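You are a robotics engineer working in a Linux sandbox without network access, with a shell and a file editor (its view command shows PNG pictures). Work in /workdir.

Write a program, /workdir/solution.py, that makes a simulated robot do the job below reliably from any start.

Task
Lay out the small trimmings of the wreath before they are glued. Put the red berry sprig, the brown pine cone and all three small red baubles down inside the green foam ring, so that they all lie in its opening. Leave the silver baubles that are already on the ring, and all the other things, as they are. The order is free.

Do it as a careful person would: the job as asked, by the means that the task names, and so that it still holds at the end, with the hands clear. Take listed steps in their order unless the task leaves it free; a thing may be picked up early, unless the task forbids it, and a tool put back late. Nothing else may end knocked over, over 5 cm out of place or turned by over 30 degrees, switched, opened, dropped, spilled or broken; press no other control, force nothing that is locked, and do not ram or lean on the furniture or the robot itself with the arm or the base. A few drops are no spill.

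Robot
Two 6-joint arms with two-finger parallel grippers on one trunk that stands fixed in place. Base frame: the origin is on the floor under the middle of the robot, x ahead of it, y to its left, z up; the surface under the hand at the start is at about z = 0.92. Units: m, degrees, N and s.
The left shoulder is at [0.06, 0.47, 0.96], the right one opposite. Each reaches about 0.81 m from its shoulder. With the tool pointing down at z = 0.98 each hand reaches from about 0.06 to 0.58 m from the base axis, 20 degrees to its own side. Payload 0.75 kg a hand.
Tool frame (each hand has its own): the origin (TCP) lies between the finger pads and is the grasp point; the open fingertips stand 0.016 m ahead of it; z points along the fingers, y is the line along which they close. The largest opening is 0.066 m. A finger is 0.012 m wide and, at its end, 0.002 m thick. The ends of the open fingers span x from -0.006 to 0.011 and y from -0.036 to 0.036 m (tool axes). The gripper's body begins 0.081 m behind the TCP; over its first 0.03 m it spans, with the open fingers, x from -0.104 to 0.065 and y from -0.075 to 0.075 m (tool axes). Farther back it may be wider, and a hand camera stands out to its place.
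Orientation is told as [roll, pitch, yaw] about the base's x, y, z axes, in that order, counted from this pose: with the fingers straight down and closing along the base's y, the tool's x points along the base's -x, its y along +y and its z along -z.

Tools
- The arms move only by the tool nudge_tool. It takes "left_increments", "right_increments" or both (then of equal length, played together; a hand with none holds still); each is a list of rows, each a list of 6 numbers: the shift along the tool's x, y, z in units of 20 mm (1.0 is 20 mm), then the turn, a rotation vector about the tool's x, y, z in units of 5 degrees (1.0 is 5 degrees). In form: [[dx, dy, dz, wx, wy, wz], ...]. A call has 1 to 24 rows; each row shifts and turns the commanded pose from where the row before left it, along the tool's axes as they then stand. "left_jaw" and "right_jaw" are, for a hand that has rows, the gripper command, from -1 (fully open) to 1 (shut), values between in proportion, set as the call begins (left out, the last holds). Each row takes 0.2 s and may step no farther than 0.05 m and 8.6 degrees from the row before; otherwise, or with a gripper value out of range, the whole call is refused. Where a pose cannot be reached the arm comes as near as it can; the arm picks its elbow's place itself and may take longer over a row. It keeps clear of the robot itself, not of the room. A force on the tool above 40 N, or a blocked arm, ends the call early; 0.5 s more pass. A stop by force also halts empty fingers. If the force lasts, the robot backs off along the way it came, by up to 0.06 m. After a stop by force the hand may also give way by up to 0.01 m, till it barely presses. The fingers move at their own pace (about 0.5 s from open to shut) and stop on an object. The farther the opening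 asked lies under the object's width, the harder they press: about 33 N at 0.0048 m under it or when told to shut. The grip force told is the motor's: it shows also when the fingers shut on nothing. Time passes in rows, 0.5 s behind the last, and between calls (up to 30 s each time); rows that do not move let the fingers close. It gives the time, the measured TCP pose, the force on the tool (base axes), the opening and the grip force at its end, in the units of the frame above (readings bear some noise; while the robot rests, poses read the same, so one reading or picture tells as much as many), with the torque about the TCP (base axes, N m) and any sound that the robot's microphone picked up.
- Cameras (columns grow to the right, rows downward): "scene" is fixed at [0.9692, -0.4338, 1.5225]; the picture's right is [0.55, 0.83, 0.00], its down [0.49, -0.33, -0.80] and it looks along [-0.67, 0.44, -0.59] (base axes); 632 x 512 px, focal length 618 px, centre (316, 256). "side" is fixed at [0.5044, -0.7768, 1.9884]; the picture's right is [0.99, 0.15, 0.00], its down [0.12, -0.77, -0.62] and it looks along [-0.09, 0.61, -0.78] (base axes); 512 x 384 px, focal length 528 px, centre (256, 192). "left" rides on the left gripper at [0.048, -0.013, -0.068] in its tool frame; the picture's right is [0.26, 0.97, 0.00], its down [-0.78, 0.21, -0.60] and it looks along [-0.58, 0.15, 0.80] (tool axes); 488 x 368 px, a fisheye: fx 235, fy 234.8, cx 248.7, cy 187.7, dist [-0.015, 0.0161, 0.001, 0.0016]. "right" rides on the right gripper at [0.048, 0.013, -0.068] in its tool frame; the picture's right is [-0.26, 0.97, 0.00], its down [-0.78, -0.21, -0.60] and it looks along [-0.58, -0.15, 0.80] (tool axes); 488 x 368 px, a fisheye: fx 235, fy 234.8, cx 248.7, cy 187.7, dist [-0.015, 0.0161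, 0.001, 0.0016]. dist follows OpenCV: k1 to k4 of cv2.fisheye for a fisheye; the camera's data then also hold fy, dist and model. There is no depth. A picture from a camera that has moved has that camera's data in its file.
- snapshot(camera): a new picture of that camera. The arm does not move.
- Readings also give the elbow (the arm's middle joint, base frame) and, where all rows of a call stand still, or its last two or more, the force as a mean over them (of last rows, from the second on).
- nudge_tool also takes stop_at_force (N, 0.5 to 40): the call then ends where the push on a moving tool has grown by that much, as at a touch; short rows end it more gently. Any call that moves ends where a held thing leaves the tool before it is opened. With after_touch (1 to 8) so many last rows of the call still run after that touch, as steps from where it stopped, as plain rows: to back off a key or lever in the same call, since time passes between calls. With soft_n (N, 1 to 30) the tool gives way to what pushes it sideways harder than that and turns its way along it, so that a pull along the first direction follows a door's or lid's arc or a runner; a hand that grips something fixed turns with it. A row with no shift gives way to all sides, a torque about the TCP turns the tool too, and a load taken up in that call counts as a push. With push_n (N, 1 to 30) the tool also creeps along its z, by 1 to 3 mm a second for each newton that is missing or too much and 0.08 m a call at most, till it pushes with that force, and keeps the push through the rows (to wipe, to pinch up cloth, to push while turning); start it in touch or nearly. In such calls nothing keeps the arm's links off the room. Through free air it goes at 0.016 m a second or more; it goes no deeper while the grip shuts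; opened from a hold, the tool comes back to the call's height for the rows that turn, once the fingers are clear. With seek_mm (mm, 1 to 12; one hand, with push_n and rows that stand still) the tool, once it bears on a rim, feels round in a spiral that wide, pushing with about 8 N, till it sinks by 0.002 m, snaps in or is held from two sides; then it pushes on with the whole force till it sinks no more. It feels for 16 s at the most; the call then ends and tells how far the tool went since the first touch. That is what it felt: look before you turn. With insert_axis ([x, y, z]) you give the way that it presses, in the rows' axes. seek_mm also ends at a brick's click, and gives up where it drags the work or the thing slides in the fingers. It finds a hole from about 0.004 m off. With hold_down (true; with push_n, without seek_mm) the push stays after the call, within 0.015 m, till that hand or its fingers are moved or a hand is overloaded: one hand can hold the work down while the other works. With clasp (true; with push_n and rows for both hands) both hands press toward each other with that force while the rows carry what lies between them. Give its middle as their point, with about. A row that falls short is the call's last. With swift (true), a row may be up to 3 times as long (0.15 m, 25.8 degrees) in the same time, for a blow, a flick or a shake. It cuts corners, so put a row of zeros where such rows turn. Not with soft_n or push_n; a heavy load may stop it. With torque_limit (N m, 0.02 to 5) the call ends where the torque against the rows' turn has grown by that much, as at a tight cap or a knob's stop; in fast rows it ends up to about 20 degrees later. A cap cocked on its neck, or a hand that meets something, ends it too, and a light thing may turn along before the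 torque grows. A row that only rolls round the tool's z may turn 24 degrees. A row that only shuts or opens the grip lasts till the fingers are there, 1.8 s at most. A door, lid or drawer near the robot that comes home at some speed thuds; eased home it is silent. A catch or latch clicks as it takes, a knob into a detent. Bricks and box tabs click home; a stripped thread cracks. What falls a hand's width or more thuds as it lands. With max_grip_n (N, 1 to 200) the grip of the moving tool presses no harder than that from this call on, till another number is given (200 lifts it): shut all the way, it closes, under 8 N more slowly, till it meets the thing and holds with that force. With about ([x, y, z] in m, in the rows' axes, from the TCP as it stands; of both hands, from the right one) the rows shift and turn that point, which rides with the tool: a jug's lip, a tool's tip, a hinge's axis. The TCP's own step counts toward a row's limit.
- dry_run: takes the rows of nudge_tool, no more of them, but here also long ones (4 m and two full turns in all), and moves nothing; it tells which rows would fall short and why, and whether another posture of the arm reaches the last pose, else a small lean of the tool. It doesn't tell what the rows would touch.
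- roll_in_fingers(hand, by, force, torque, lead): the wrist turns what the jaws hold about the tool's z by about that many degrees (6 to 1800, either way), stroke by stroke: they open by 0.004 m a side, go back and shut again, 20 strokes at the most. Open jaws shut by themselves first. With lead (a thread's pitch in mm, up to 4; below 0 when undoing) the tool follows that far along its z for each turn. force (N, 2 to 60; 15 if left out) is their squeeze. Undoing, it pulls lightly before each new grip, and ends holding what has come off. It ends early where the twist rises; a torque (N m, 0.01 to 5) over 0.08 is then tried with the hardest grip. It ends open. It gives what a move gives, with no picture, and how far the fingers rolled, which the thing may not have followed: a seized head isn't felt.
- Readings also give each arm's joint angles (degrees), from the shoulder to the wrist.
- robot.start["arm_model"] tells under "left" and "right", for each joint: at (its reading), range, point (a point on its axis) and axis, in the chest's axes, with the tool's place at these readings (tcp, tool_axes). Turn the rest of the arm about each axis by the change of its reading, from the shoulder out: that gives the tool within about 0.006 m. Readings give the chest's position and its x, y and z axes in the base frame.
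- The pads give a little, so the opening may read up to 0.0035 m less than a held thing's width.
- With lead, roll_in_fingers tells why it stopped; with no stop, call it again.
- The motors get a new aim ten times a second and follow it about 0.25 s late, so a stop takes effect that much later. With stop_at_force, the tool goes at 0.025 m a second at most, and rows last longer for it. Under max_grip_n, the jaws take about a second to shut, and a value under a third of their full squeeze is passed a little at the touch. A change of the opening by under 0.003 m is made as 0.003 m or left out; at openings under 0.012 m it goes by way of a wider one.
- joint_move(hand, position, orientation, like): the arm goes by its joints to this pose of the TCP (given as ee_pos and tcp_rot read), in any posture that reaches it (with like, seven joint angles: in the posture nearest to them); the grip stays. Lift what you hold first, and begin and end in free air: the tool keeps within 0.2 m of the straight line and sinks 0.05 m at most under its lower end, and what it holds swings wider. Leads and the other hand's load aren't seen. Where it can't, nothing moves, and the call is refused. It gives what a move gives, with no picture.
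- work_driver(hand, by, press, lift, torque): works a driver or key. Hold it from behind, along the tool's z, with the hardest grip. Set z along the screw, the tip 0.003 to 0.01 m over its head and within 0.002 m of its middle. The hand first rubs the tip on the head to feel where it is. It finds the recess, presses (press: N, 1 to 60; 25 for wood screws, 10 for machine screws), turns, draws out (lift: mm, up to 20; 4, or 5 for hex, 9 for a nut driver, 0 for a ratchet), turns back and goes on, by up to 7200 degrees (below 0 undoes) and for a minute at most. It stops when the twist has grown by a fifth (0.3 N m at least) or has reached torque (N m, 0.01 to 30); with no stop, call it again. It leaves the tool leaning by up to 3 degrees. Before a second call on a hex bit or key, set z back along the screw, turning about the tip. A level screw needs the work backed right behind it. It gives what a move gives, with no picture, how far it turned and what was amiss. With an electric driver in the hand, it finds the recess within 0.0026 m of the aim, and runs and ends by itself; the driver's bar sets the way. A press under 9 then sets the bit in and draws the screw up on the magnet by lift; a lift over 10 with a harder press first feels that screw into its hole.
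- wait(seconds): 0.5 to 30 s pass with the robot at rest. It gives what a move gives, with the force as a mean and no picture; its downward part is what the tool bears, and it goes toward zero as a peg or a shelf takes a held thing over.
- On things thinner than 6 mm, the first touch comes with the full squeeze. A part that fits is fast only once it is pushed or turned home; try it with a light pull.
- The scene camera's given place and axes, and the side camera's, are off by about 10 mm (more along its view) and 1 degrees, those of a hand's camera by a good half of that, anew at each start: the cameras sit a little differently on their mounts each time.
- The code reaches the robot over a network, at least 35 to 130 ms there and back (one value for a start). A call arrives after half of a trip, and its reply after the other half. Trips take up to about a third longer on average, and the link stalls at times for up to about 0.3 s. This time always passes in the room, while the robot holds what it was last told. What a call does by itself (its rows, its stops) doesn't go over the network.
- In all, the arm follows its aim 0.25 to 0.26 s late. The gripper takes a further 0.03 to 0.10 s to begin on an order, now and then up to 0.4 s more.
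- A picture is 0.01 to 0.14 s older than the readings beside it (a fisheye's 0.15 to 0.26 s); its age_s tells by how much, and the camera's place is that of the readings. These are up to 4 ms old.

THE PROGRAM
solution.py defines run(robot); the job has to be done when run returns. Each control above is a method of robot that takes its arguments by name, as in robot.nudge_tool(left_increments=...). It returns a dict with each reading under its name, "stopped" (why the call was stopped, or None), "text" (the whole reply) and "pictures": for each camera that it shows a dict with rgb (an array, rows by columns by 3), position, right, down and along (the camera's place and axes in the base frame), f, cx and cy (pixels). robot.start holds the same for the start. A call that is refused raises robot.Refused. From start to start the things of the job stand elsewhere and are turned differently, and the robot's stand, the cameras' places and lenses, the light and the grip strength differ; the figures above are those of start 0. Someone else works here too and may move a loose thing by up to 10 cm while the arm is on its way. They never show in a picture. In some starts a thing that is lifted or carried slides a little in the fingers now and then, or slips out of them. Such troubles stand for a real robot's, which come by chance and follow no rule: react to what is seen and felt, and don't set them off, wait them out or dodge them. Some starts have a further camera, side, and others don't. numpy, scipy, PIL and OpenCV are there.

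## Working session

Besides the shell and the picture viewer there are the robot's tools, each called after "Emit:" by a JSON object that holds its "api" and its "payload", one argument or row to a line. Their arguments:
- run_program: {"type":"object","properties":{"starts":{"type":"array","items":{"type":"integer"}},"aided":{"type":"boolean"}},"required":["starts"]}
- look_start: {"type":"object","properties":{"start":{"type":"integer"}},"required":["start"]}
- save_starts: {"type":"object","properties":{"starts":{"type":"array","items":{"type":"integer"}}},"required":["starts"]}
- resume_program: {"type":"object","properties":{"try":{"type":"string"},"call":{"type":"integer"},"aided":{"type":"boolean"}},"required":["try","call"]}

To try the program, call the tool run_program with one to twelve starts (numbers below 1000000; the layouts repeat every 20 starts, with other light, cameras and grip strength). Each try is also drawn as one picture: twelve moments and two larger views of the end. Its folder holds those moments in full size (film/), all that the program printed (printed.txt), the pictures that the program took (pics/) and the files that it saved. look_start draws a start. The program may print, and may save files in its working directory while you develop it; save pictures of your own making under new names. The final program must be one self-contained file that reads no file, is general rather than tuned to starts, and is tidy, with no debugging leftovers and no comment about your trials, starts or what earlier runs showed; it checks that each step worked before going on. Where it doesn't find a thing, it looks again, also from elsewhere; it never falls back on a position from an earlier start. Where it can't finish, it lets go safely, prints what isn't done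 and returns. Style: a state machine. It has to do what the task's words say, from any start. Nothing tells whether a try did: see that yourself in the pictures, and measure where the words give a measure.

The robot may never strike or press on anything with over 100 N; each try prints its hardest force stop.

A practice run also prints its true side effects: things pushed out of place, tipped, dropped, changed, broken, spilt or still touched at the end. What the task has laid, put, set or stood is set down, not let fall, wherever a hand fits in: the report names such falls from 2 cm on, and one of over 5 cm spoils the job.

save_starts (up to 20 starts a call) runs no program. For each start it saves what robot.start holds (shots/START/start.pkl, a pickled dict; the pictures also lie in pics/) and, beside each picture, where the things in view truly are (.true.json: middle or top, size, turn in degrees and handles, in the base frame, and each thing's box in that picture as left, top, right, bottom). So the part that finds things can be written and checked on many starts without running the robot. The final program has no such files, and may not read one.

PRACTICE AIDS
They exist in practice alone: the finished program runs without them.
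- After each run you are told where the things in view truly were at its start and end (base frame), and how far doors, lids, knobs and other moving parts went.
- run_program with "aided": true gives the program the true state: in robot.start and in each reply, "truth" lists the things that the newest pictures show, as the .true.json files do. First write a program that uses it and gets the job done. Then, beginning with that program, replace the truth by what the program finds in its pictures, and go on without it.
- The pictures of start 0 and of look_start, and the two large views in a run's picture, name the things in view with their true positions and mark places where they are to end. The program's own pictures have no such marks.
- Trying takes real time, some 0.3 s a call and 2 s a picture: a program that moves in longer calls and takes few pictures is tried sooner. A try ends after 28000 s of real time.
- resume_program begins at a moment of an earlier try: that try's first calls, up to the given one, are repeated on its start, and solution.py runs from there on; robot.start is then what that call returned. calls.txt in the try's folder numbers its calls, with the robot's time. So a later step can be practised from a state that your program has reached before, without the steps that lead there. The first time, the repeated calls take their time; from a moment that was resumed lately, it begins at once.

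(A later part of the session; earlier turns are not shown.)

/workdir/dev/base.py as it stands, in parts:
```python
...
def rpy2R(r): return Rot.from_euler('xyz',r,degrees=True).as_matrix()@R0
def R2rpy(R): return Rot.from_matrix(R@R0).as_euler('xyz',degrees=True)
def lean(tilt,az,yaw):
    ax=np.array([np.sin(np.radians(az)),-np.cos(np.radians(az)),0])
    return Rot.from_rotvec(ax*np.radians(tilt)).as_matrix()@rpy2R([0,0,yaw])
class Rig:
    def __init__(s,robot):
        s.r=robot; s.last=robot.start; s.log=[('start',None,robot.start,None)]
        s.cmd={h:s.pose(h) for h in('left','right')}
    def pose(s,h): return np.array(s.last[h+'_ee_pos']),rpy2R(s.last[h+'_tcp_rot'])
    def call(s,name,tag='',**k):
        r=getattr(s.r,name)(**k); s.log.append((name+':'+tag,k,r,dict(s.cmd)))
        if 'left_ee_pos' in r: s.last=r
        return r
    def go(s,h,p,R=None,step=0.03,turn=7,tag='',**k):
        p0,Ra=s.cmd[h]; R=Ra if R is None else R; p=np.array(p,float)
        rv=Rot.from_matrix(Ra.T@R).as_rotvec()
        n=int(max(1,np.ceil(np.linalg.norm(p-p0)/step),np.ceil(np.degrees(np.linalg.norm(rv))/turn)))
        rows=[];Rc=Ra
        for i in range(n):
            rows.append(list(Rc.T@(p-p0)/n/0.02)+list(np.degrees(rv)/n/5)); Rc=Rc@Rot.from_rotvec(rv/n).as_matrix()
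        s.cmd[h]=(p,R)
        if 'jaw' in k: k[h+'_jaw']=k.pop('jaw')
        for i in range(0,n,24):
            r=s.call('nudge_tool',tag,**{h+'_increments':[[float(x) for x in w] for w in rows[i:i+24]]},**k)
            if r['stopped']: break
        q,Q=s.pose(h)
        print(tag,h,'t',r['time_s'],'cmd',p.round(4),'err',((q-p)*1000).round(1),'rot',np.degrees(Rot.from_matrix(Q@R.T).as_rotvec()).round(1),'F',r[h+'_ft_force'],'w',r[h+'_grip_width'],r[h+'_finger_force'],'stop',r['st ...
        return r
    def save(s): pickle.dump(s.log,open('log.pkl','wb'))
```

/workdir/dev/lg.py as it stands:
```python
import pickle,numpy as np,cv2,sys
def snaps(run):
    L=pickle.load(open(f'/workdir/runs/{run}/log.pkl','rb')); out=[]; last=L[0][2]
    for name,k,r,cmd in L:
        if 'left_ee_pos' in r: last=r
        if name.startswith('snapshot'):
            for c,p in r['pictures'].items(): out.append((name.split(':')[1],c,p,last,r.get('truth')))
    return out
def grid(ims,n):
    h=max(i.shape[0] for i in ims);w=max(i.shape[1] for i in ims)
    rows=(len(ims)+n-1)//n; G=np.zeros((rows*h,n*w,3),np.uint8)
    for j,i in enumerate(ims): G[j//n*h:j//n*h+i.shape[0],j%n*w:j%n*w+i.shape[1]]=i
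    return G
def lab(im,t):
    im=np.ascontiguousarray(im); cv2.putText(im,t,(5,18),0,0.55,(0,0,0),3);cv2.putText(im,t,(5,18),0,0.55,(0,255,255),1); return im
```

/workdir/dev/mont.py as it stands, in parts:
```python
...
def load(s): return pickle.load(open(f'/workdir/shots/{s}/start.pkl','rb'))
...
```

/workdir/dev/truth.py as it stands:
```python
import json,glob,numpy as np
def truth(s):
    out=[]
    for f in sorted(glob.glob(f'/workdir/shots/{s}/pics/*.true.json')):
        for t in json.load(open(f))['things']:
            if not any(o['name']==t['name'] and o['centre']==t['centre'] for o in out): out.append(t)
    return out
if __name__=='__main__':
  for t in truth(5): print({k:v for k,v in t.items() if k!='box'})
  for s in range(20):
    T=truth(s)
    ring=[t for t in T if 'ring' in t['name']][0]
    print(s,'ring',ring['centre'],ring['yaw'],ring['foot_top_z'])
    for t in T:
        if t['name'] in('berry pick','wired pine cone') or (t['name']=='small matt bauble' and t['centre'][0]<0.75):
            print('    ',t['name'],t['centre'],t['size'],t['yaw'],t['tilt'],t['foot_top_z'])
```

View /workdir/dev/a.png

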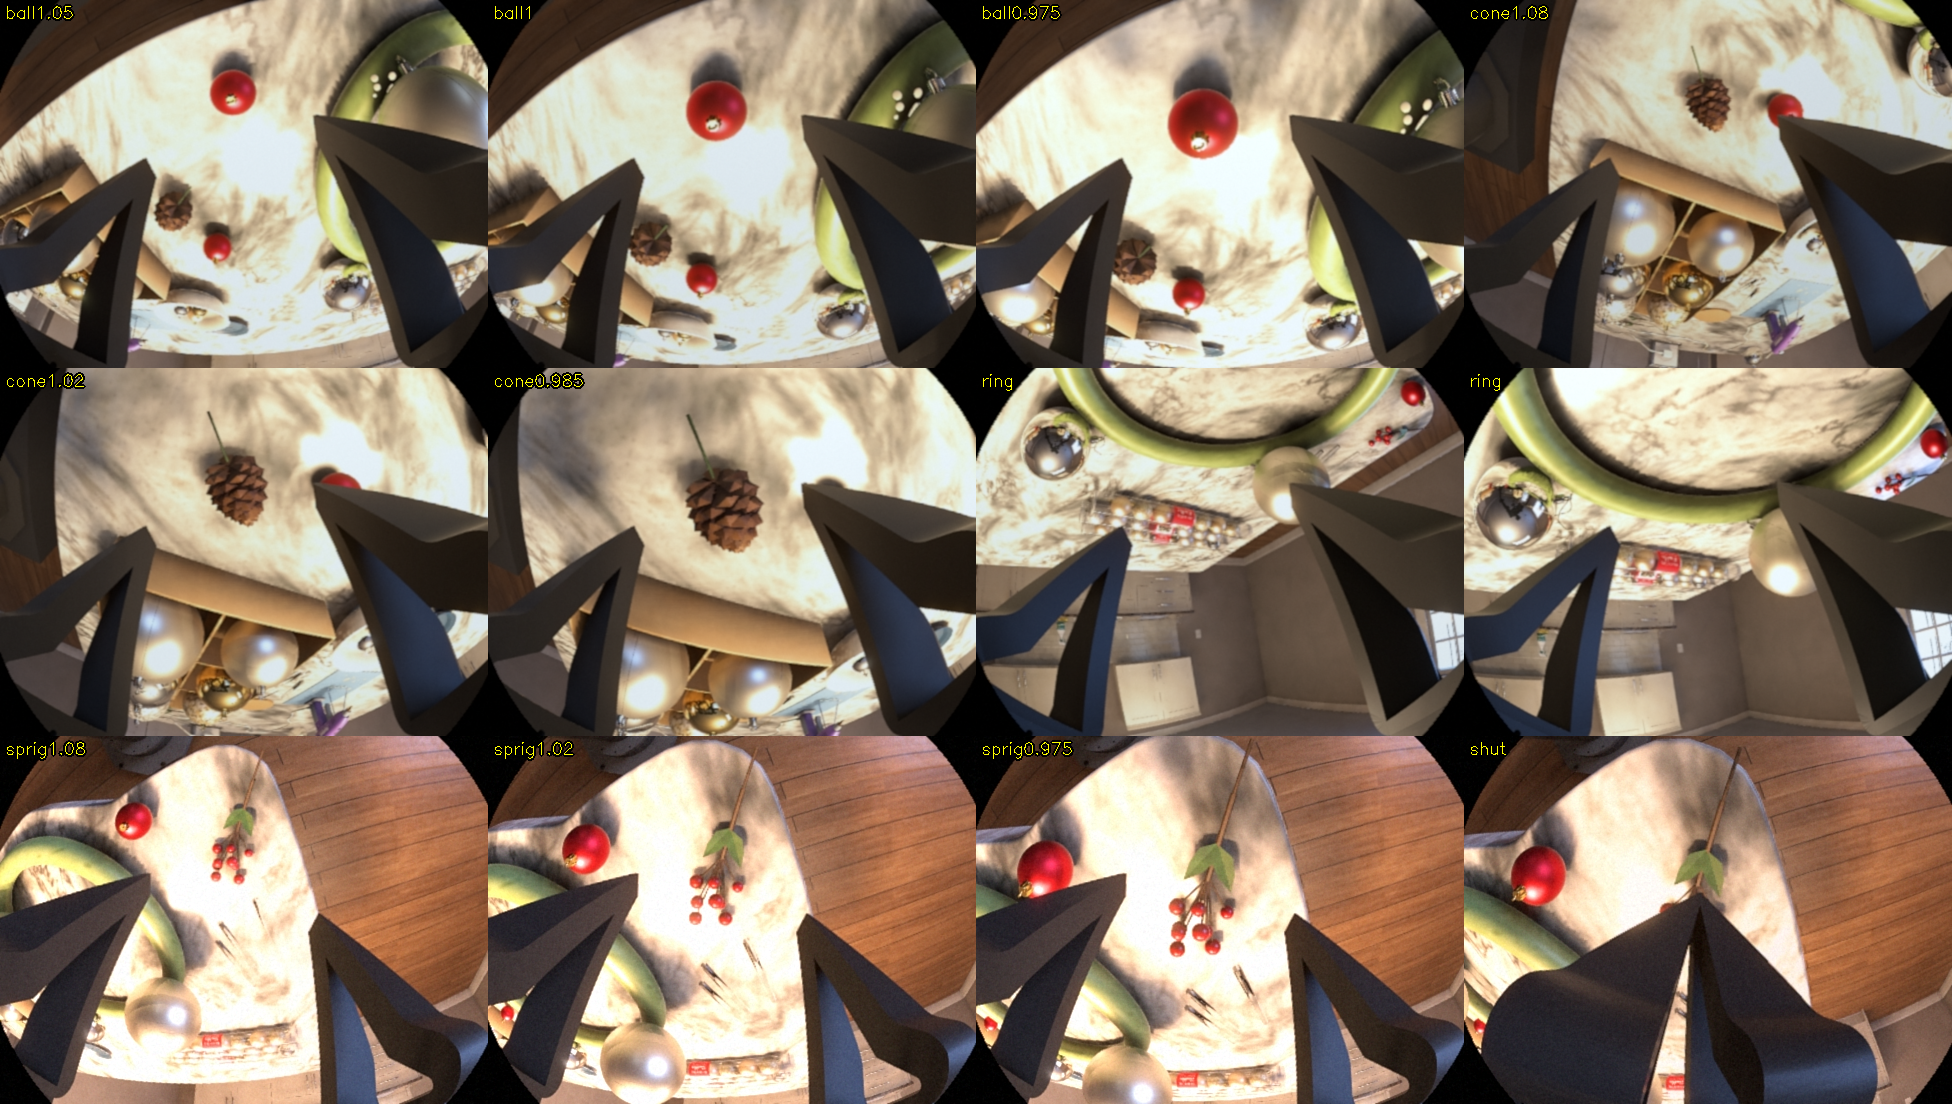

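View /workdir/dev/b.png

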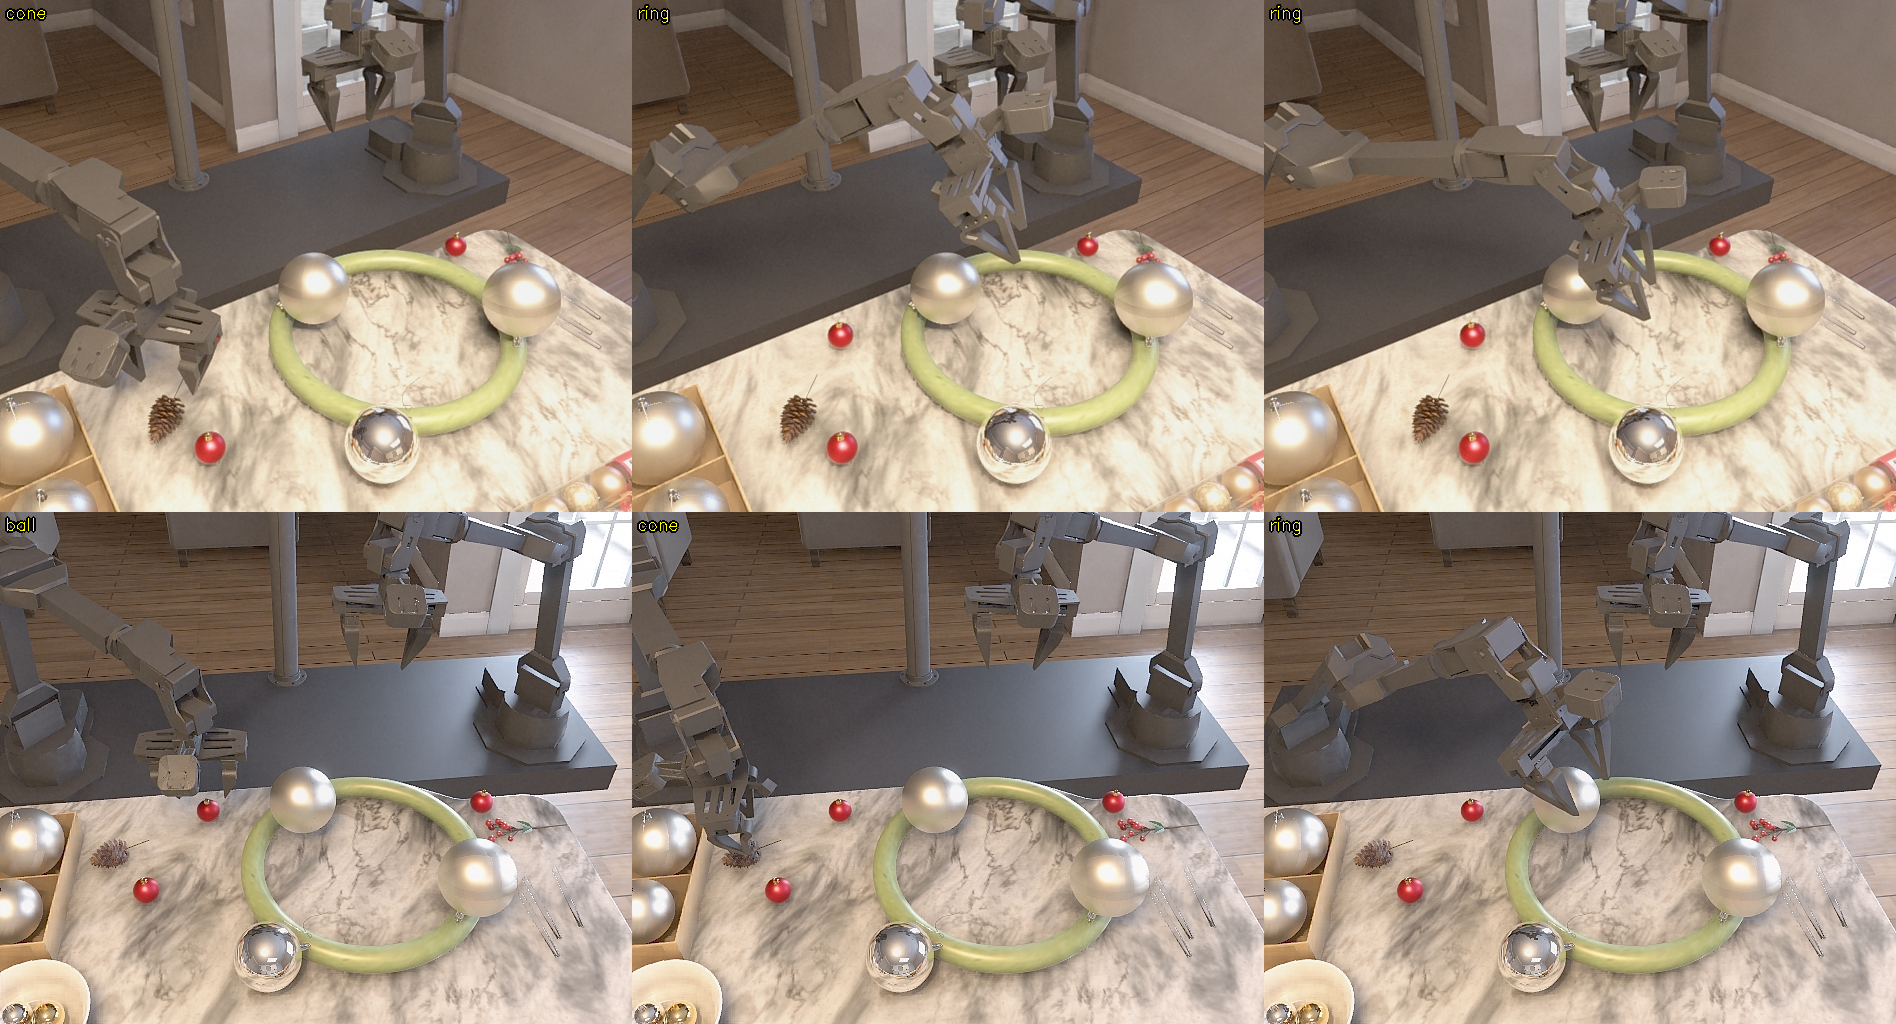

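```bash
cd /workdir/dev; cat > cam.py <<'E'
import numpy as np,cv2
from scipy.spatial.transform import Rotation as Rot
class Cam:
    def __init__(s,p):
        s.p=np.array(p['position'],float); M=np.array([p['right'],p['down'],p['along']]).T
        u,_,v=np.linalg.svd(M); s.R=u@v; s.f=np.array([p['f'],p.get('fy',p['f'])]); s.c=np.array([p['cx'],p['cy']]); s.k=p.get('dist'); s.rgb=p['rgb']
    def moved(s,x):
        import copy; c=copy.copy(s); c.p=s.p+x[:3]; c.R=Rot.from_rotvec(x[3:6]).as_matrix()@s.R; return c
    def proj(s,P):
        q=(np.asarray(P,float)-s.p)@s.R
        if s.k is None: return q[...,:2]/q[...,2:]*s.f+s.c
        r=np.hypot(q[...,0],q[...,1])+1e-12; t=np.arctan2(r,q[...,2]); t2=t*t; k=s.k
        d=t*(1+t2*(k[0]+t2*(k[1]+t2*(k[2]+t2*k[3]))))
        return q[...,:2]*(d/r)[...,None]*s.f+s.c
    def ray(s,uv):
        m=(np.asarray(uv,float)-s.c)/s.f
        if s.k is None: d=np.concatenate([m,np.ones_like(m[...,:1])],-1)
        else:
            r=np.linalg.norm(m,axis=-1)+1e-12; t=r.copy(); k=s.k
            for _ in range(8): t2=t*t; t=r/(1+t2*(k[0]+t2*(k[1]+t2*(k[2]+t2*k[3]))))
            d=np.concatenate([m*(np.sin(t)/r)[...,None],np.cos(t)[...,None]],-1)
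        d=d@s.R.T; return d/np.linalg.norm(d,axis=-1,keepdims=True)
    def hit(s,uv,z):
        d=s.ray(uv); return s.p+d*((z-s.p[2])/d[...,2:])
E
cat > ortho.py <<'E'
from cam import *; from mont import load; import json
from scipy.optimize import least_squares
from truth import truth
def redballs(rgb):
    f=rgb.astype(np.float32); m=((f[...,0]>1.9*f[...,1])&(f[...,0]>1.6*f[...,2])&(f[...,0]>50)).astype(np.uint8)
    return m
def boxcal(s,c):
    cam=Cam(load(s)['pictures'][c]); T=json.load(open(f'/workdir/shots/{s}/pics/000_{c}.true.json'))['things']
    H,W=cam.rgb.shape[:2]; P=[];U=[]
    for t in T:
        if 'size' in t and 'bauble' in t['name'] and 'box' not in t['name'] and 'tube' not in t['name'] and 'hook' not in t['name']:
            b=t['box']
            if b[0]>1 and b[1]>1 and b[2]<W-1 and b[3]<H-1: P.append(t);U.append([(b[0]+b[2])/2,(b[1]+b[3])/2])
    return cam,P,np.array(U)
if __name__=='__main__':
    for s in (0,5,9):
        cam,P,U=boxcal(s,'scene'); print(s,[(t['name'][:7],(cam.proj(t['centre'])-u).round(1).tolist()) for t,u in zip(P,U)])
    X,Y=np.meshgrid(np.arange(-0.25,0.45,0.001),np.arange(-0.65,0.42,0.001),indexing='ij')
    from lg import grid
    ims=[]
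    for s,c in ((9,'scene'),(17,'scene'),(10,'side'),(18,'side')):
        ring=np.array([t for t in truth(s) if 'ring' in t['name']][0]['centre'])
        cam=Cam(load(s)['pictures'][c]); uv=cam.proj(np.stack([X+ring[0],Y+ring[1],X*0+0.92],-1)).astype(np.float32)
        ims.append(cv2.resize(cv2.remap(cam.rgb[...,::-1],uv[...,0],uv[...,1],1),None,fx=.7,fy=.7))
    cv2.imwrite('a.png',grid(ims,2))
E
python3 ortho.py
```

```text
0 [('small m', [2.0, -7.2]), ('small m', [-4.7, -4.4]), ('small m', [4.1, -12.1]), ('large m', [-3.1, -5.2]), ('large m', [-7.1, -6.3])]
5 [('small m', [6.9, 1.9]), ('small m', [7.1, 2.7]), ('small m', [6.8, 0.7]), ('large g', [9.4, 0.1]), ('large s', [8.3, -0.1]), ('large m', [4.6, 2.1]), ('large m', [7.4, 0.3]), ('medium ', [8.2, -2.2]), ('medium ', [7.7, -1.4]), ('large m', [5.7, 2.9]), ('medium ', [6.8, -1.1])]
9 [('small m', [-6.6, -3.0]), ('small m', [-6.4, -2.8]), ('small m', [-7.3, -3.1]), ('large m', [-7.3, -3.4]), ('large m', [-7.5, -3.8]), ('medium ', [-8.4, -3.1]), ('large s', [-8.4, -3.2]), ('small s', [-7.6, -2.8]), ('small s', [-7.7, -2.5])]
```

View /workdir/dev/a.png

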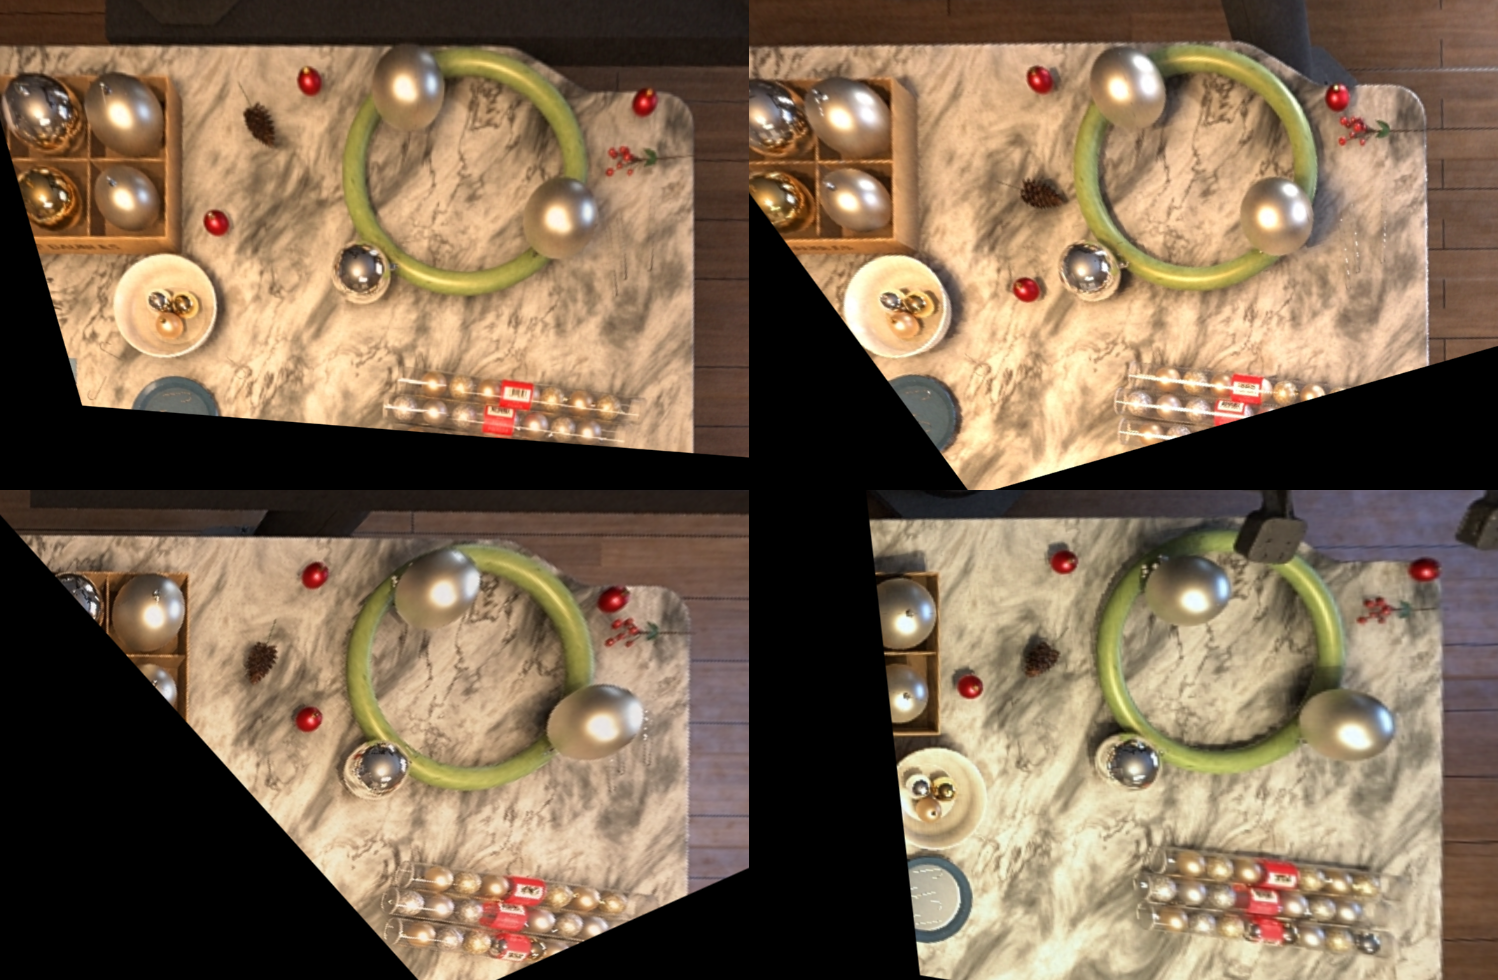

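```bash
cd /workdir/dev; cat > reg.py <<'E'
from cam import *; from ortho import boxcal; from lg import *
from scipy.optimize import least_squares
RES=0.0015; X0,Y0=0.2,-0.7; NX,NY=480,900
GX,GY=np.meshgrid(X0+RES*np.arange(NX),Y0+RES*np.arange(NY),indexing='ij')
G=np.stack([GX,GY,GX*0+0.92],-1)
def truecam(s,c,pic=None):
    cam,P,U=boxcal(s,c)
    if pic is not None: cam=Cam(pic)
    C=np.array([t['centre'] for t in P])
    x=least_squares(lambda x:np.r_[(cam.moved(x).proj(C)-U).ravel()/0.6,x[:3]/0.01,x[3:]/0.015],np.zeros(6),loss='soft_l1').x
    return cam.moved(x)
def texture(cam):
    f=cam.rgb.astype(np.float32)
    g=np.log(f.mean(-1)+8)
    mx=f.max(-1);mn=f.min(-1)
    ok=(mx>70)&(mn<250)&(f[...,0]<1.5*f[...,1])&(f[...,1]<1.02*f[...,0]+5)
    ok=cv2.erode(ok.astype(np.uint8),np.ones((3,3)))
    uv=cam.proj(G).astype(np.float32)
    d=G-cam.p; steep=-d[...,2]/np.linalg.norm(d,axis=-1)>0.4
    if cam.k is not None: g=cv2.GaussianBlur(g,(0,0),0.8)
    o=cv2.remap(g,uv[...,0],uv[...,1],1); m=(cv2.remap(ok,uv[...,0],uv[...,1],0)*steep).astype(np.float32)
    B=lambda a,s:cv2.GaussianBlur(a,(0,0),s)
    hp=(B(o*m,0.9)/(B(m,0.9)+1e-3)-B(o*m,5)/(B(m,5)+1e-3))*m
    hp=hp/np.sqrt(B(hp*hp,8)/(B(m,8)+1e-3)+0.015**2)
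    return hp*m,m
def register(cam,ref,verbose=False):
    T,M=ref; x=np.zeros(6)
    for S,h in ((24,14),(8,12),(3,12)):
        c=cam.moved(x); t,m=texture(c); P=[];Q=[]
        for i in range(h+S,NX-h-S,12):
            for j in range(h+S,NY-h-S,12):
                if m[i-h:i+h+1,j-h:j+h+1].mean()<0.7 or M[i,j]==0: continue
                r=cv2.matchTemplate(T[i-h-S:i+h+S+1,j-h-S:j+h+S+1],t[i-h:i+h+1,j-h:j+h+1],cv2.TM_CCORR_NORMED)
                _,v,_,(b,a)=cv2.minMaxLoc(r)
                if v<0.5 or min(a,b)==0 or max(a,b)==2*S: continue
                da=(r[a+1,b]-r[a-1,b])/(2*(2*r[a,b]-r[a+1,b]-r[a-1,b])+1e-9); db=(r[a,b+1]-r[a,b-1])/(2*(2*r[a,b]-r[a,b+1]-r[a,b-1])+1e-9)
                P.append(G[i,j]);Q.append(G[i,j]+RES*np.array([a+da-S,b+db-S,0]))
        if len(P)<8: return None,0,len(P)
        uv=c.proj(np.array(P));Q=np.array(Q)
        res=lambda x:(cam.moved(x).hit(uv,0.92)-Q)[:,:2]
        for sc in ((0.012,0.006,0.003) if S>20 else (0.003,0.0015)):
            for _ in range(3):
                w=1/(1+(np.linalg.norm(res(x),axis=1)/sc)**2)
                x=least_squares(lambda x:np.r_[(res(x)*w[:,None]).ravel()/sc,x[:3]/0.02,x[3:]/0.07],x,max_nfev=5).x
    e=np.linalg.norm(res(x),axis=1)
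    return x,(e<0.002).sum(),len(P)
if __name__=='__main__':
    from base import rpy2R
    for run,s in (('003_start0',0),('003_start6',6)):
        ref=texture(truecam(s,'scene'))
        for t,c,p,last,T in snaps(run):
            if c in('left','right'):
                cam=Cam(p); x,n,N=register(cam,ref)
                if x is None: print(t,'fail',N); continue
                tcp=np.array(last[c+'_ee_pos']); tt=cam.p+x[:3]+Rot.from_rotvec(x[3:]).apply(tcp-cam.p)
                print(s,c,t,n,N,'cam',(x[:3]*1000).round(1),'rot',np.degrees(x[3:]).round(1),'tcp',((tt-tcp)*1000).round(1))
E
time python3 reg.py
```

```text
0 right ball1.12 68 78 cam [-1.2 14.3 -6.1] rot [-0.5 -1.4 -1.3] tcp [ 0.2 12.6 -4.8]
0 right ball1.05 58 63 cam [ 1.9  9.8 -2.7] rot [-0.3 -1.9 -1.4] tcp [ 3.7  8.3 -1.1]
0 right ball1 65 71 cam [ 2.3  9.3 -3.9] rot [-0.4 -1.6 -1.4] tcp [ 3.8  7.7 -2.4]
0 right ball0.975 58 63 cam [ 3.4  9.8 -4.2] rot [-0.4 -1.7 -1.4] tcp [ 5.1  8.1 -2.7]
0 right cone1.08 75 85 cam [ 1.6  2.1 -6.9] rot [-0.5 -1.   0.1] tcp [ 2.9  1.6 -6.1]
0 right cone1.02 64 71 cam [ 6.1 -0.3 -2. ] rot [-0.6 -1.2 -1.5] tcp [ 6.3 -1.6 -1.1]
0 right cone0.985 50 56 cam [ 6.  -1.  -3.7] rot [-0.6 -1.2 -1.4] tcp [ 6.3 -2.2 -2.8]
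0 right ring 129 160 cam [-4.4 12.1  1.9] rot [ 1.2 -0.7 -3.2] tcp [-1.5  9.2  3.6]
0 right ring 123 140 cam [-3.4 15.2  5. ] rot [ 0.9 -1.4 -1.6] tcp [-1.4 14.   7.2]
0 left sprig1.08 68 94 cam [-3.   2.9 -6.4] rot [-0.1 -3.   1.6] tcp [ 1.   4.1 -4. ]
0 left sprig1.02 43 57 cam [-3.2  3.2 -9.2] rot [-0.1 -2.8  1.3] tcp [ 0.6  4.1 -6.9]
0 left sprig0.975 21 25 cam [-3.5  5.4 -9.4] rot [-0.7 -2.6  1.3] tcp [-0.   5.7 -7.1]
0 left half 14 16 cam [ -2.5   4.8 -11.3] rot [-0.5 -2.3  0.8] tcp [ 0.5  4.9 -9.3]
0 left shut 24 26 cam [ -2.1   3.4 -10.7] rot [ 0.2 -1.9  1.4] tcp [ 0.7  4.7 -9.2]Traceback (most recent call last):
  File "/workdir/dev/reg.py", line 50, in <module>
    ref=texture(truecam(s,'scene'))
                ~~~~~~~^^^^^^^^^^^
  File "/workdir/dev/reg.py", line 7, in truecam
    cam,P,U=boxcal(s,c)
            ~~~~~~^^^^^
  File "/workdir/dev/ortho.py", line 12, in boxcal
    b=t['box']
      ~^^^^^^^
KeyError: 'box'

real	0m6.644s
user	0m6.395s
sys	0m0.452s
```

```bash
cd /workdir/dev; sed -i "s/if 'size' in t and/if 'size' in t and 'box' in t and/" ortho.py; python3 reg.py | tail -14; cat > tips.py <<'E'
from lg import *; from mont import load; from cam import *; from base import rpy2R
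ims=[]
for s in (0,6,9):
  d=load(s)
  for h in('left','right'):
    cam=Cam(d['pictures'][h]); R=rpy2R(d[h+'_tcp_rot']); p=np.array(d[h+'_ee_pos'])
    im=cv2.LUT(cam.rgb[...,::-1],(255*(np.arange(256)/255)**0.6).astype(np.uint8))
    im=cv2.resize(im[90:230,110:370],None,fx=3,fy=3,interpolation=cv2.INTER_CUBIC)
    for y in(-.033,.033):
        for x in (-.006,0,0.006,.011):
            u=(cam.proj(p+R@[x,y,.016])-[110,90]+.5)*3
            cv2.circle(im,tuple(int(a) for a in u),2,(0,0,255),-1)
    ims.append(im); print(s,h,R.T@(cam.p-p))
cv2.imwrite('a.png',grid(ims,2))
E
python3 tips.py
```

```text
6 right ball1.12 198 243 cam [-8.9  8.5 15.5] rot [ 0.2  3.1 -5. ] tcp [-13.8   4.8  13. ]
6 right ball1.05 175 196 cam [-4.6  7.4 14.5] rot [ 0.4  3.3 -5.9] tcp [-10.2   3.5  11.9]
6 right ball1 156 171 cam [-4.4  7.5 16.9] rot [ 0.5  3.5 -6.3] tcp [-10.3   3.4  14.2]
6 right ball0.975 147 156 cam [-5.   7.9 17.4] rot [ 0.3  3.5 -6.4] tcp [-10.8   3.4  14.6]
6 right cone1.08 97 112 cam [12.6 -3.5 13.1] rot [ 2.6  3.2 -5.2] tcp [ 4.7  0.6 11.7]
6 right cone1.02 83 96 cam [13.8 -2.6 15.3] rot [ 2.3  3.3 -6.3] tcp [ 4.9  1.4 14.1]
6 right cone0.985 69 80 cam [12.8 -1.8 14.7] rot [ 2.2  3.1 -6.5] tcp [ 3.9  2.1 13.5]
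6 right ring 146 176 cam [-15.1 -13.6   3.5] rot [ 0.5  6.6 -3.7] tcp [-15.  -17.   -2.4]
6 right ring 100 126 cam [-14.3  -9.   23.1] rot [ 2.8  4.5 -4.6] tcp [-12.5 -12.   21.3]
6 left sprig1.08 218 268 cam [-6.7 -2.   6.9] rot [-1.5 -6.2 -2.8] tcp [-1.8 -4.4  9.7]
6 left sprig1.02 196 233 cam [-5.5 -1.5  5.4] rot [-1.4 -6.  -3.1] tcp [-1.2 -3.9  8.1]
6 left sprig0.975 114 132 cam [-4.8 -0.4  4.3] rot [-1.7 -6.1 -3.5] tcp [-0.9 -3.3  7.5]
6 left half 111 127 cam [-4.5  0.6 -2.5] rot [-1.9 -6.1 -3.7] tcp [-0.6 -2.5  0.7]
6 left shut 102 111 cam [-6.   1.8 -0.1] rot [-1.8 -5.9 -3.8] tcp [-2.5 -1.3  3. ]
0 left [ 0.04755623 -0.01154721 -0.06841584]
0 right [ 0.04696958  0.01320735 -0.06788656]
6 left [ 0.04715855 -0.01172251 -0.06843752]
6 right [ 0.04603429  0.01291446 -0.06715497]
9 left [ 0.04583971 -0.0114     -0.06476087]
9 right [ 0.04815434  0.01406412 -0.0675983 ]
```

View /workdir/dev/a.png

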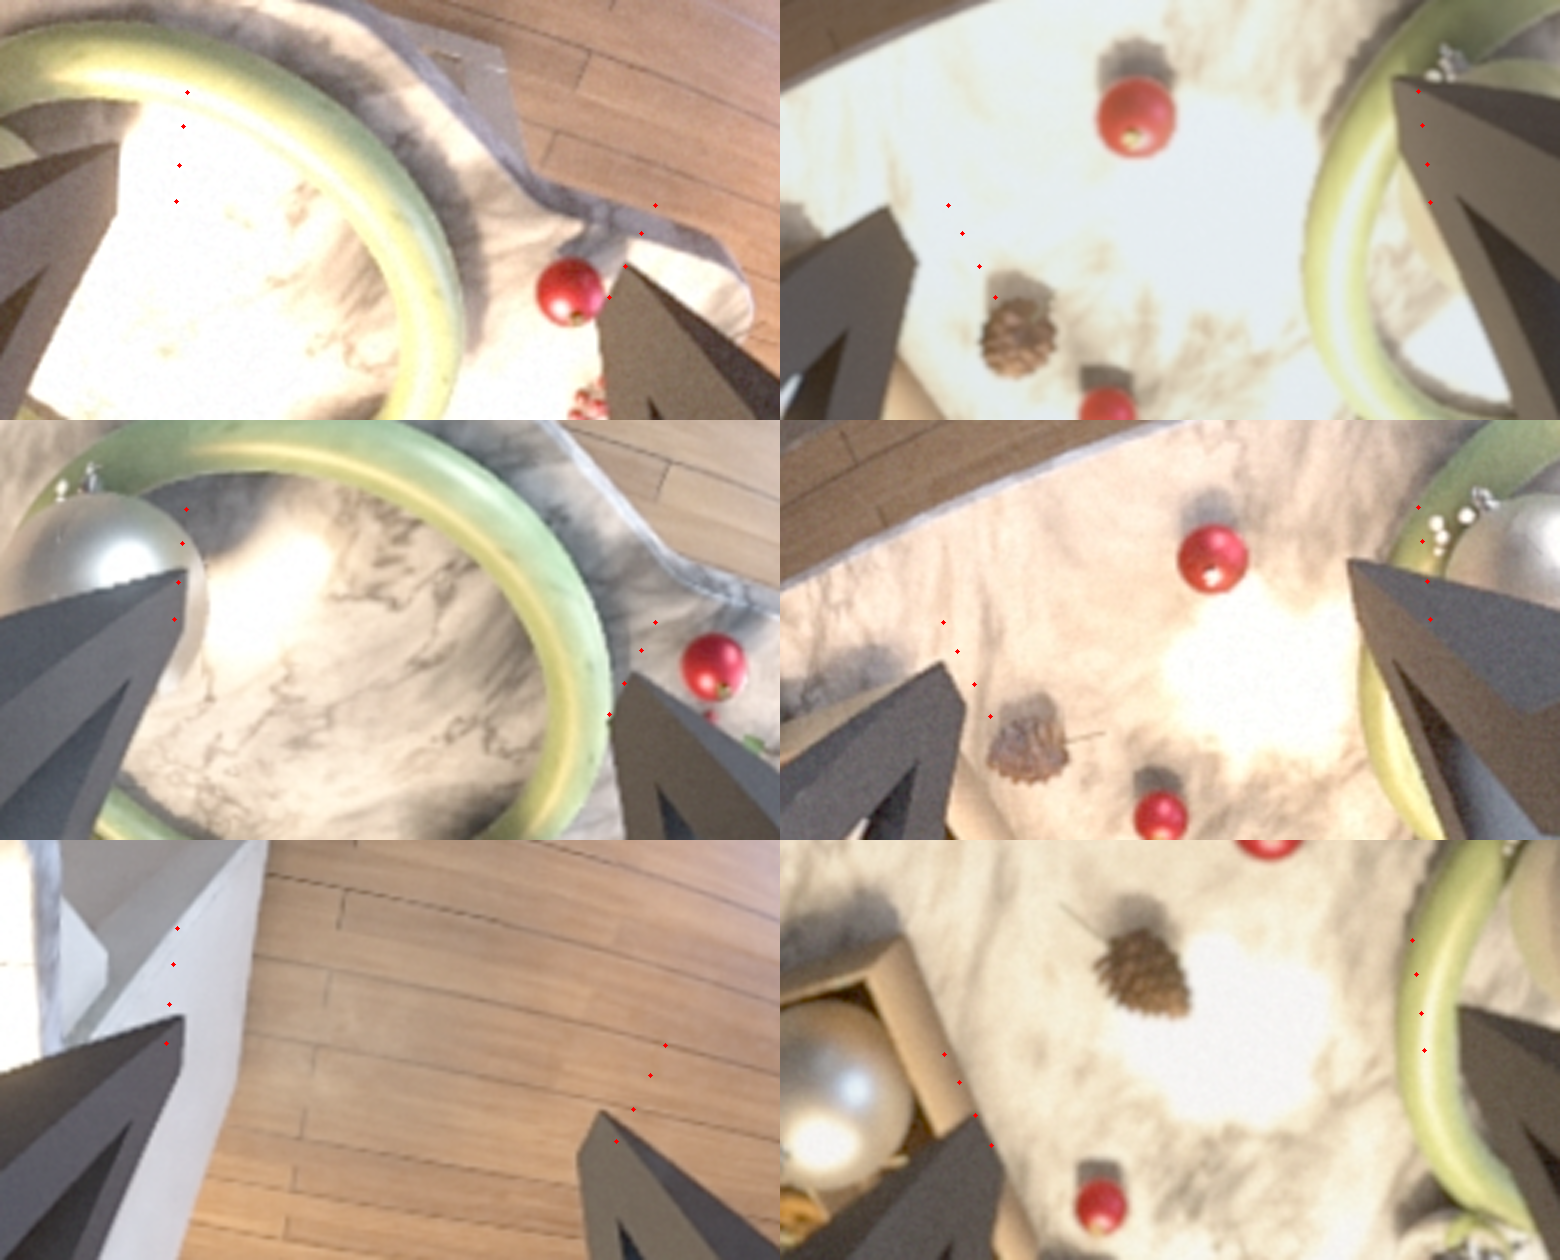

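```bash
cd /workdir; sed -i 's/^        print(tag,h/        if s.verbose: print(tag,h/; s/^class Rig:/class Rig:\n    verbose=False/' dev/base.py; cat dev/base.py > solution.py; cat >> solution.py <<'E'
def run(robot):
    g=Rig(robot)
    try: main(g,robot)
    finally: g.save()
def main(g,robot):
    def S(c,tag): g.call('snapshot',tag,camera=c)
    g.go('left',[0.25,0.35,1.15],lean(0,0,0))
    h='right'; C=np.array(robot.start['pictures']['scene']['position'])
    p=np.array([0.56,-0.2,1.17])
    v=p+[-0.03,-0.03,0.06]-C; v/=np.linalg.norm(v)
    # y along the view
    z=np.array([0.0,0,-1.]); 
    g.go(h,[0.4,-0.2,1.17],lean(0,0,0))
    def frame(y,zwish):
        z=zwish-y*(zwish@y); z/=np.linalg.norm(z); return np.array([np.cross(y,z),y,z]).T
    R=frame(v,np.array([0.6,0.8,-0.3])); print(R2rpy(R))
    g.go(h,p,R);S('scene','y');S(h,'y')
    R2=R@Rot.from_euler('z',90,degrees=True).as_matrix()
    g.go(h,p,R2);S('scene','x');S(h,'x')
    g.go(h,p,R)
    R3=R@Rot.from_euler('z',-90,degrees=True).as_matrix()
    g.go(h,p,R3);S('scene','x2');S(h,'x2')
    g.go(h,p,R3,jaw=1);S('scene','x2shut')
    print(g.last['text'])
E
```

```text
(no output)
```

Emit:
{"api": "run_program", "payload": {
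  "starts": [12]
}}

```text
start 12: the program ran to its end; ended at 21 s after 14 calls; force stops 0; side effects: none; picture: runs/004_start12/film.png
truly, at the start (base frame, m): berry pick middle [0.447, 0.299, 0.932], turned -150.0 degrees; foam wreath ring middle [0.497, 0.008, 0.936], turned 90.0 degrees; wired pine cone middle [0.531, -0.248, 0.942], turned -134.0 degrees; small matt bauble middle [0.37, -0.21, 0.941], turned 90.0 degrees; small matt bauble middle [0.4, 0.21, 0.941], turned 90.0 degrees; small matt bauble middle [0.507, -0.346, 0.941], turned -153.0 degrees; large matt bauble middle [0.408, -0.071, 0.982], turned -6.0 degrees; large matt bauble middle [0.596, 0.127, 0.995], turned 51.0 degrees; large matt bauble middle [0.441, -0.451, 0.978], turned 90.0 degrees; hot glue stick middle [0.592, 0.232, 0.923], turned -85.0 degrees; hot glue stick middle [0.579, 0.274, 0.923], turned -92.0 degrees; hooked medium shiny bauble middle [0.644, -0.116, 0.958], turned -168.0 degrees; hot glue stick middle [0.616, 0.218, 0.923], turned -84.0 degrees
truly, at the end (base frame, m): berry pick middle [0.447, 0.299, 0.932], turned -150.0 degrees; foam wreath ring middle [0.497, 0.008, 0.936], turned 90.0 degrees; wired pine cone middle [0.531, -0.248, 0.942], turned -134.0 degrees; small matt bauble middle [0.37, -0.21, 0.941], turned 90.0 degrees; small matt bauble middle [0.4, 0.21, 0.941], turned 90.0 degrees; small matt bauble middle [0.507, -0.346, 0.941], turned -153.0 degrees; hooked medium shiny bauble middle [0.644, -0.116, 0.958], turned -168.0 degrees; large matt bauble middle [0.408, -0.071, 0.982], turned -6.0 degrees; small shiny bauble middle [0.687, -0.381, 0.948], turned 90.0 degrees; medium matt bauble middle [0.55, -0.452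, 0.97], turned 74.0 degrees; large matt bauble middle [0.441, -0.451, 0.978], turned 90.0 degrees; small shiny bauble middle [0.683, -0.416, 0.948], turned 135.0 degrees; small bowl middle [0.695, -0.4, 0.943], turned 90.0 degrees; small matt bauble middle [0.715, -0.403, 0.948], turned 153.0 degrees; wire ornament hook middle [0.769, -0.32, 0.921], turned -129.0 degrees; large matt bauble middle [0.596, 0.127, 0.995], turned 51.0 degrees
truly, parts that move: bauble hook turns from -118 (shut) to 118 (open) degrees: 65.2 at the start, 65.2 to 65.2 on the way, 65.2 at the end
[-84.12314449 -48.52020471 123.29408206]
time_s: 20.4
left_ee_pos: [0.2516, 0.3514, 1.1485]
left_tcp_rot: [-0.4, 0.2, 0.2]
left_ft_force: [3.8, -3.5, 1.1]
left_mean force: [4.04, -3.01, 2.26]
left_ft_torque: [-0.05, -0.16, 0.04]
left_grip_width: 0.066
left_finger_force: 0.0
left_joint angles: [31.3, -22.9, 0.0, 95.7, 0.5, 107.1, 31.6]
left_elbow: [0.0067, 0.5019, 1.2601]
right_ee_pos: [0.5412, -0.2009, 1.1707]
right_tcp_rot: [-75.0, 33.5, 129.8]
right_ft_force: [3.7, -0.9, 2.1]
right_mean force: [3.33, -0.88, 2.22]
right_ft_torque: [-0.06, 0.37, 0.27]
right_grip_width: 0.0
right_finger_force: 24.1
right_joint angles: [28.0, 0.1, 0.0, 98.8, 43.4, 4.9, -168.5]
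right_elbow: [0.1131, -0.4419, 1.2599]
right joints allow a turn about the tool's z of: [350.0, -20.0]
chest position: [-0.0, -0.0, 0.9599]
chest axes: [[1.0, 0.0, 0.0], [0.0, 1.0, 0.0], [0.0, 0.0, 1.0]]
```

```bash
cd /workdir/dev; cat > prof.py <<'E'
from lg import *; from cam import *; from base import rpy2R; from reg import truecam
ims=[]
for t,c,p,last,T in snaps('004_start12'):
    if c!='scene' or t=='x2shut': continue
    cam=truecam(12,'scene',p); R=rpy2R(last['right_tcp_rot']); tcp=np.array(last['right_ee_pos'])
    print(t,R.T@(cam.p-tcp))
    k=2.2; a,b=np.meshgrid(np.arange(-130,130,1/k),np.arange(-260,50,1/k))
    P=np.stack([a,a*0,b],-1) if t=='y' else np.stack([a*0,a,b],-1)
    uv=cam.proj(tcp+P@R.T/1000).astype(np.float32)
    im=cv2.remap(cv2.LUT(cam.rgb[...,::-1],(255*(np.arange(256)/255)**0.5).astype(np.uint8)),uv[...,0],uv[...,1],cv2.INTER_CUBIC)
    for i in range(-120,130,20):
        for j in range(-240,50,20): cv2.circle(im,(int((i+130)*k),int((j+260)*k)),1,(0,0,255) if i*j else (255,0,0),-1)
        cv2.putText(im,str(i),(int((i+130)*k)-12,im.shape[0]-4),0,.4,(255,0,0),1)
    for j in range(-240,50,20): cv2.putText(im,str(j),(0,int((j+260)*k)+4),0,.4,(0,255,255),1)
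    ims.append(im)
cv2.imwrite('a.png',grid(ims,3))
E
python3 prof.py
```

```text
y [-0.09034744 -0.59433918 -0.06619878]
x [-0.59315904  0.0932592  -0.06195442]
x2 [ 0.59416354 -0.09231138 -0.06399362]
```

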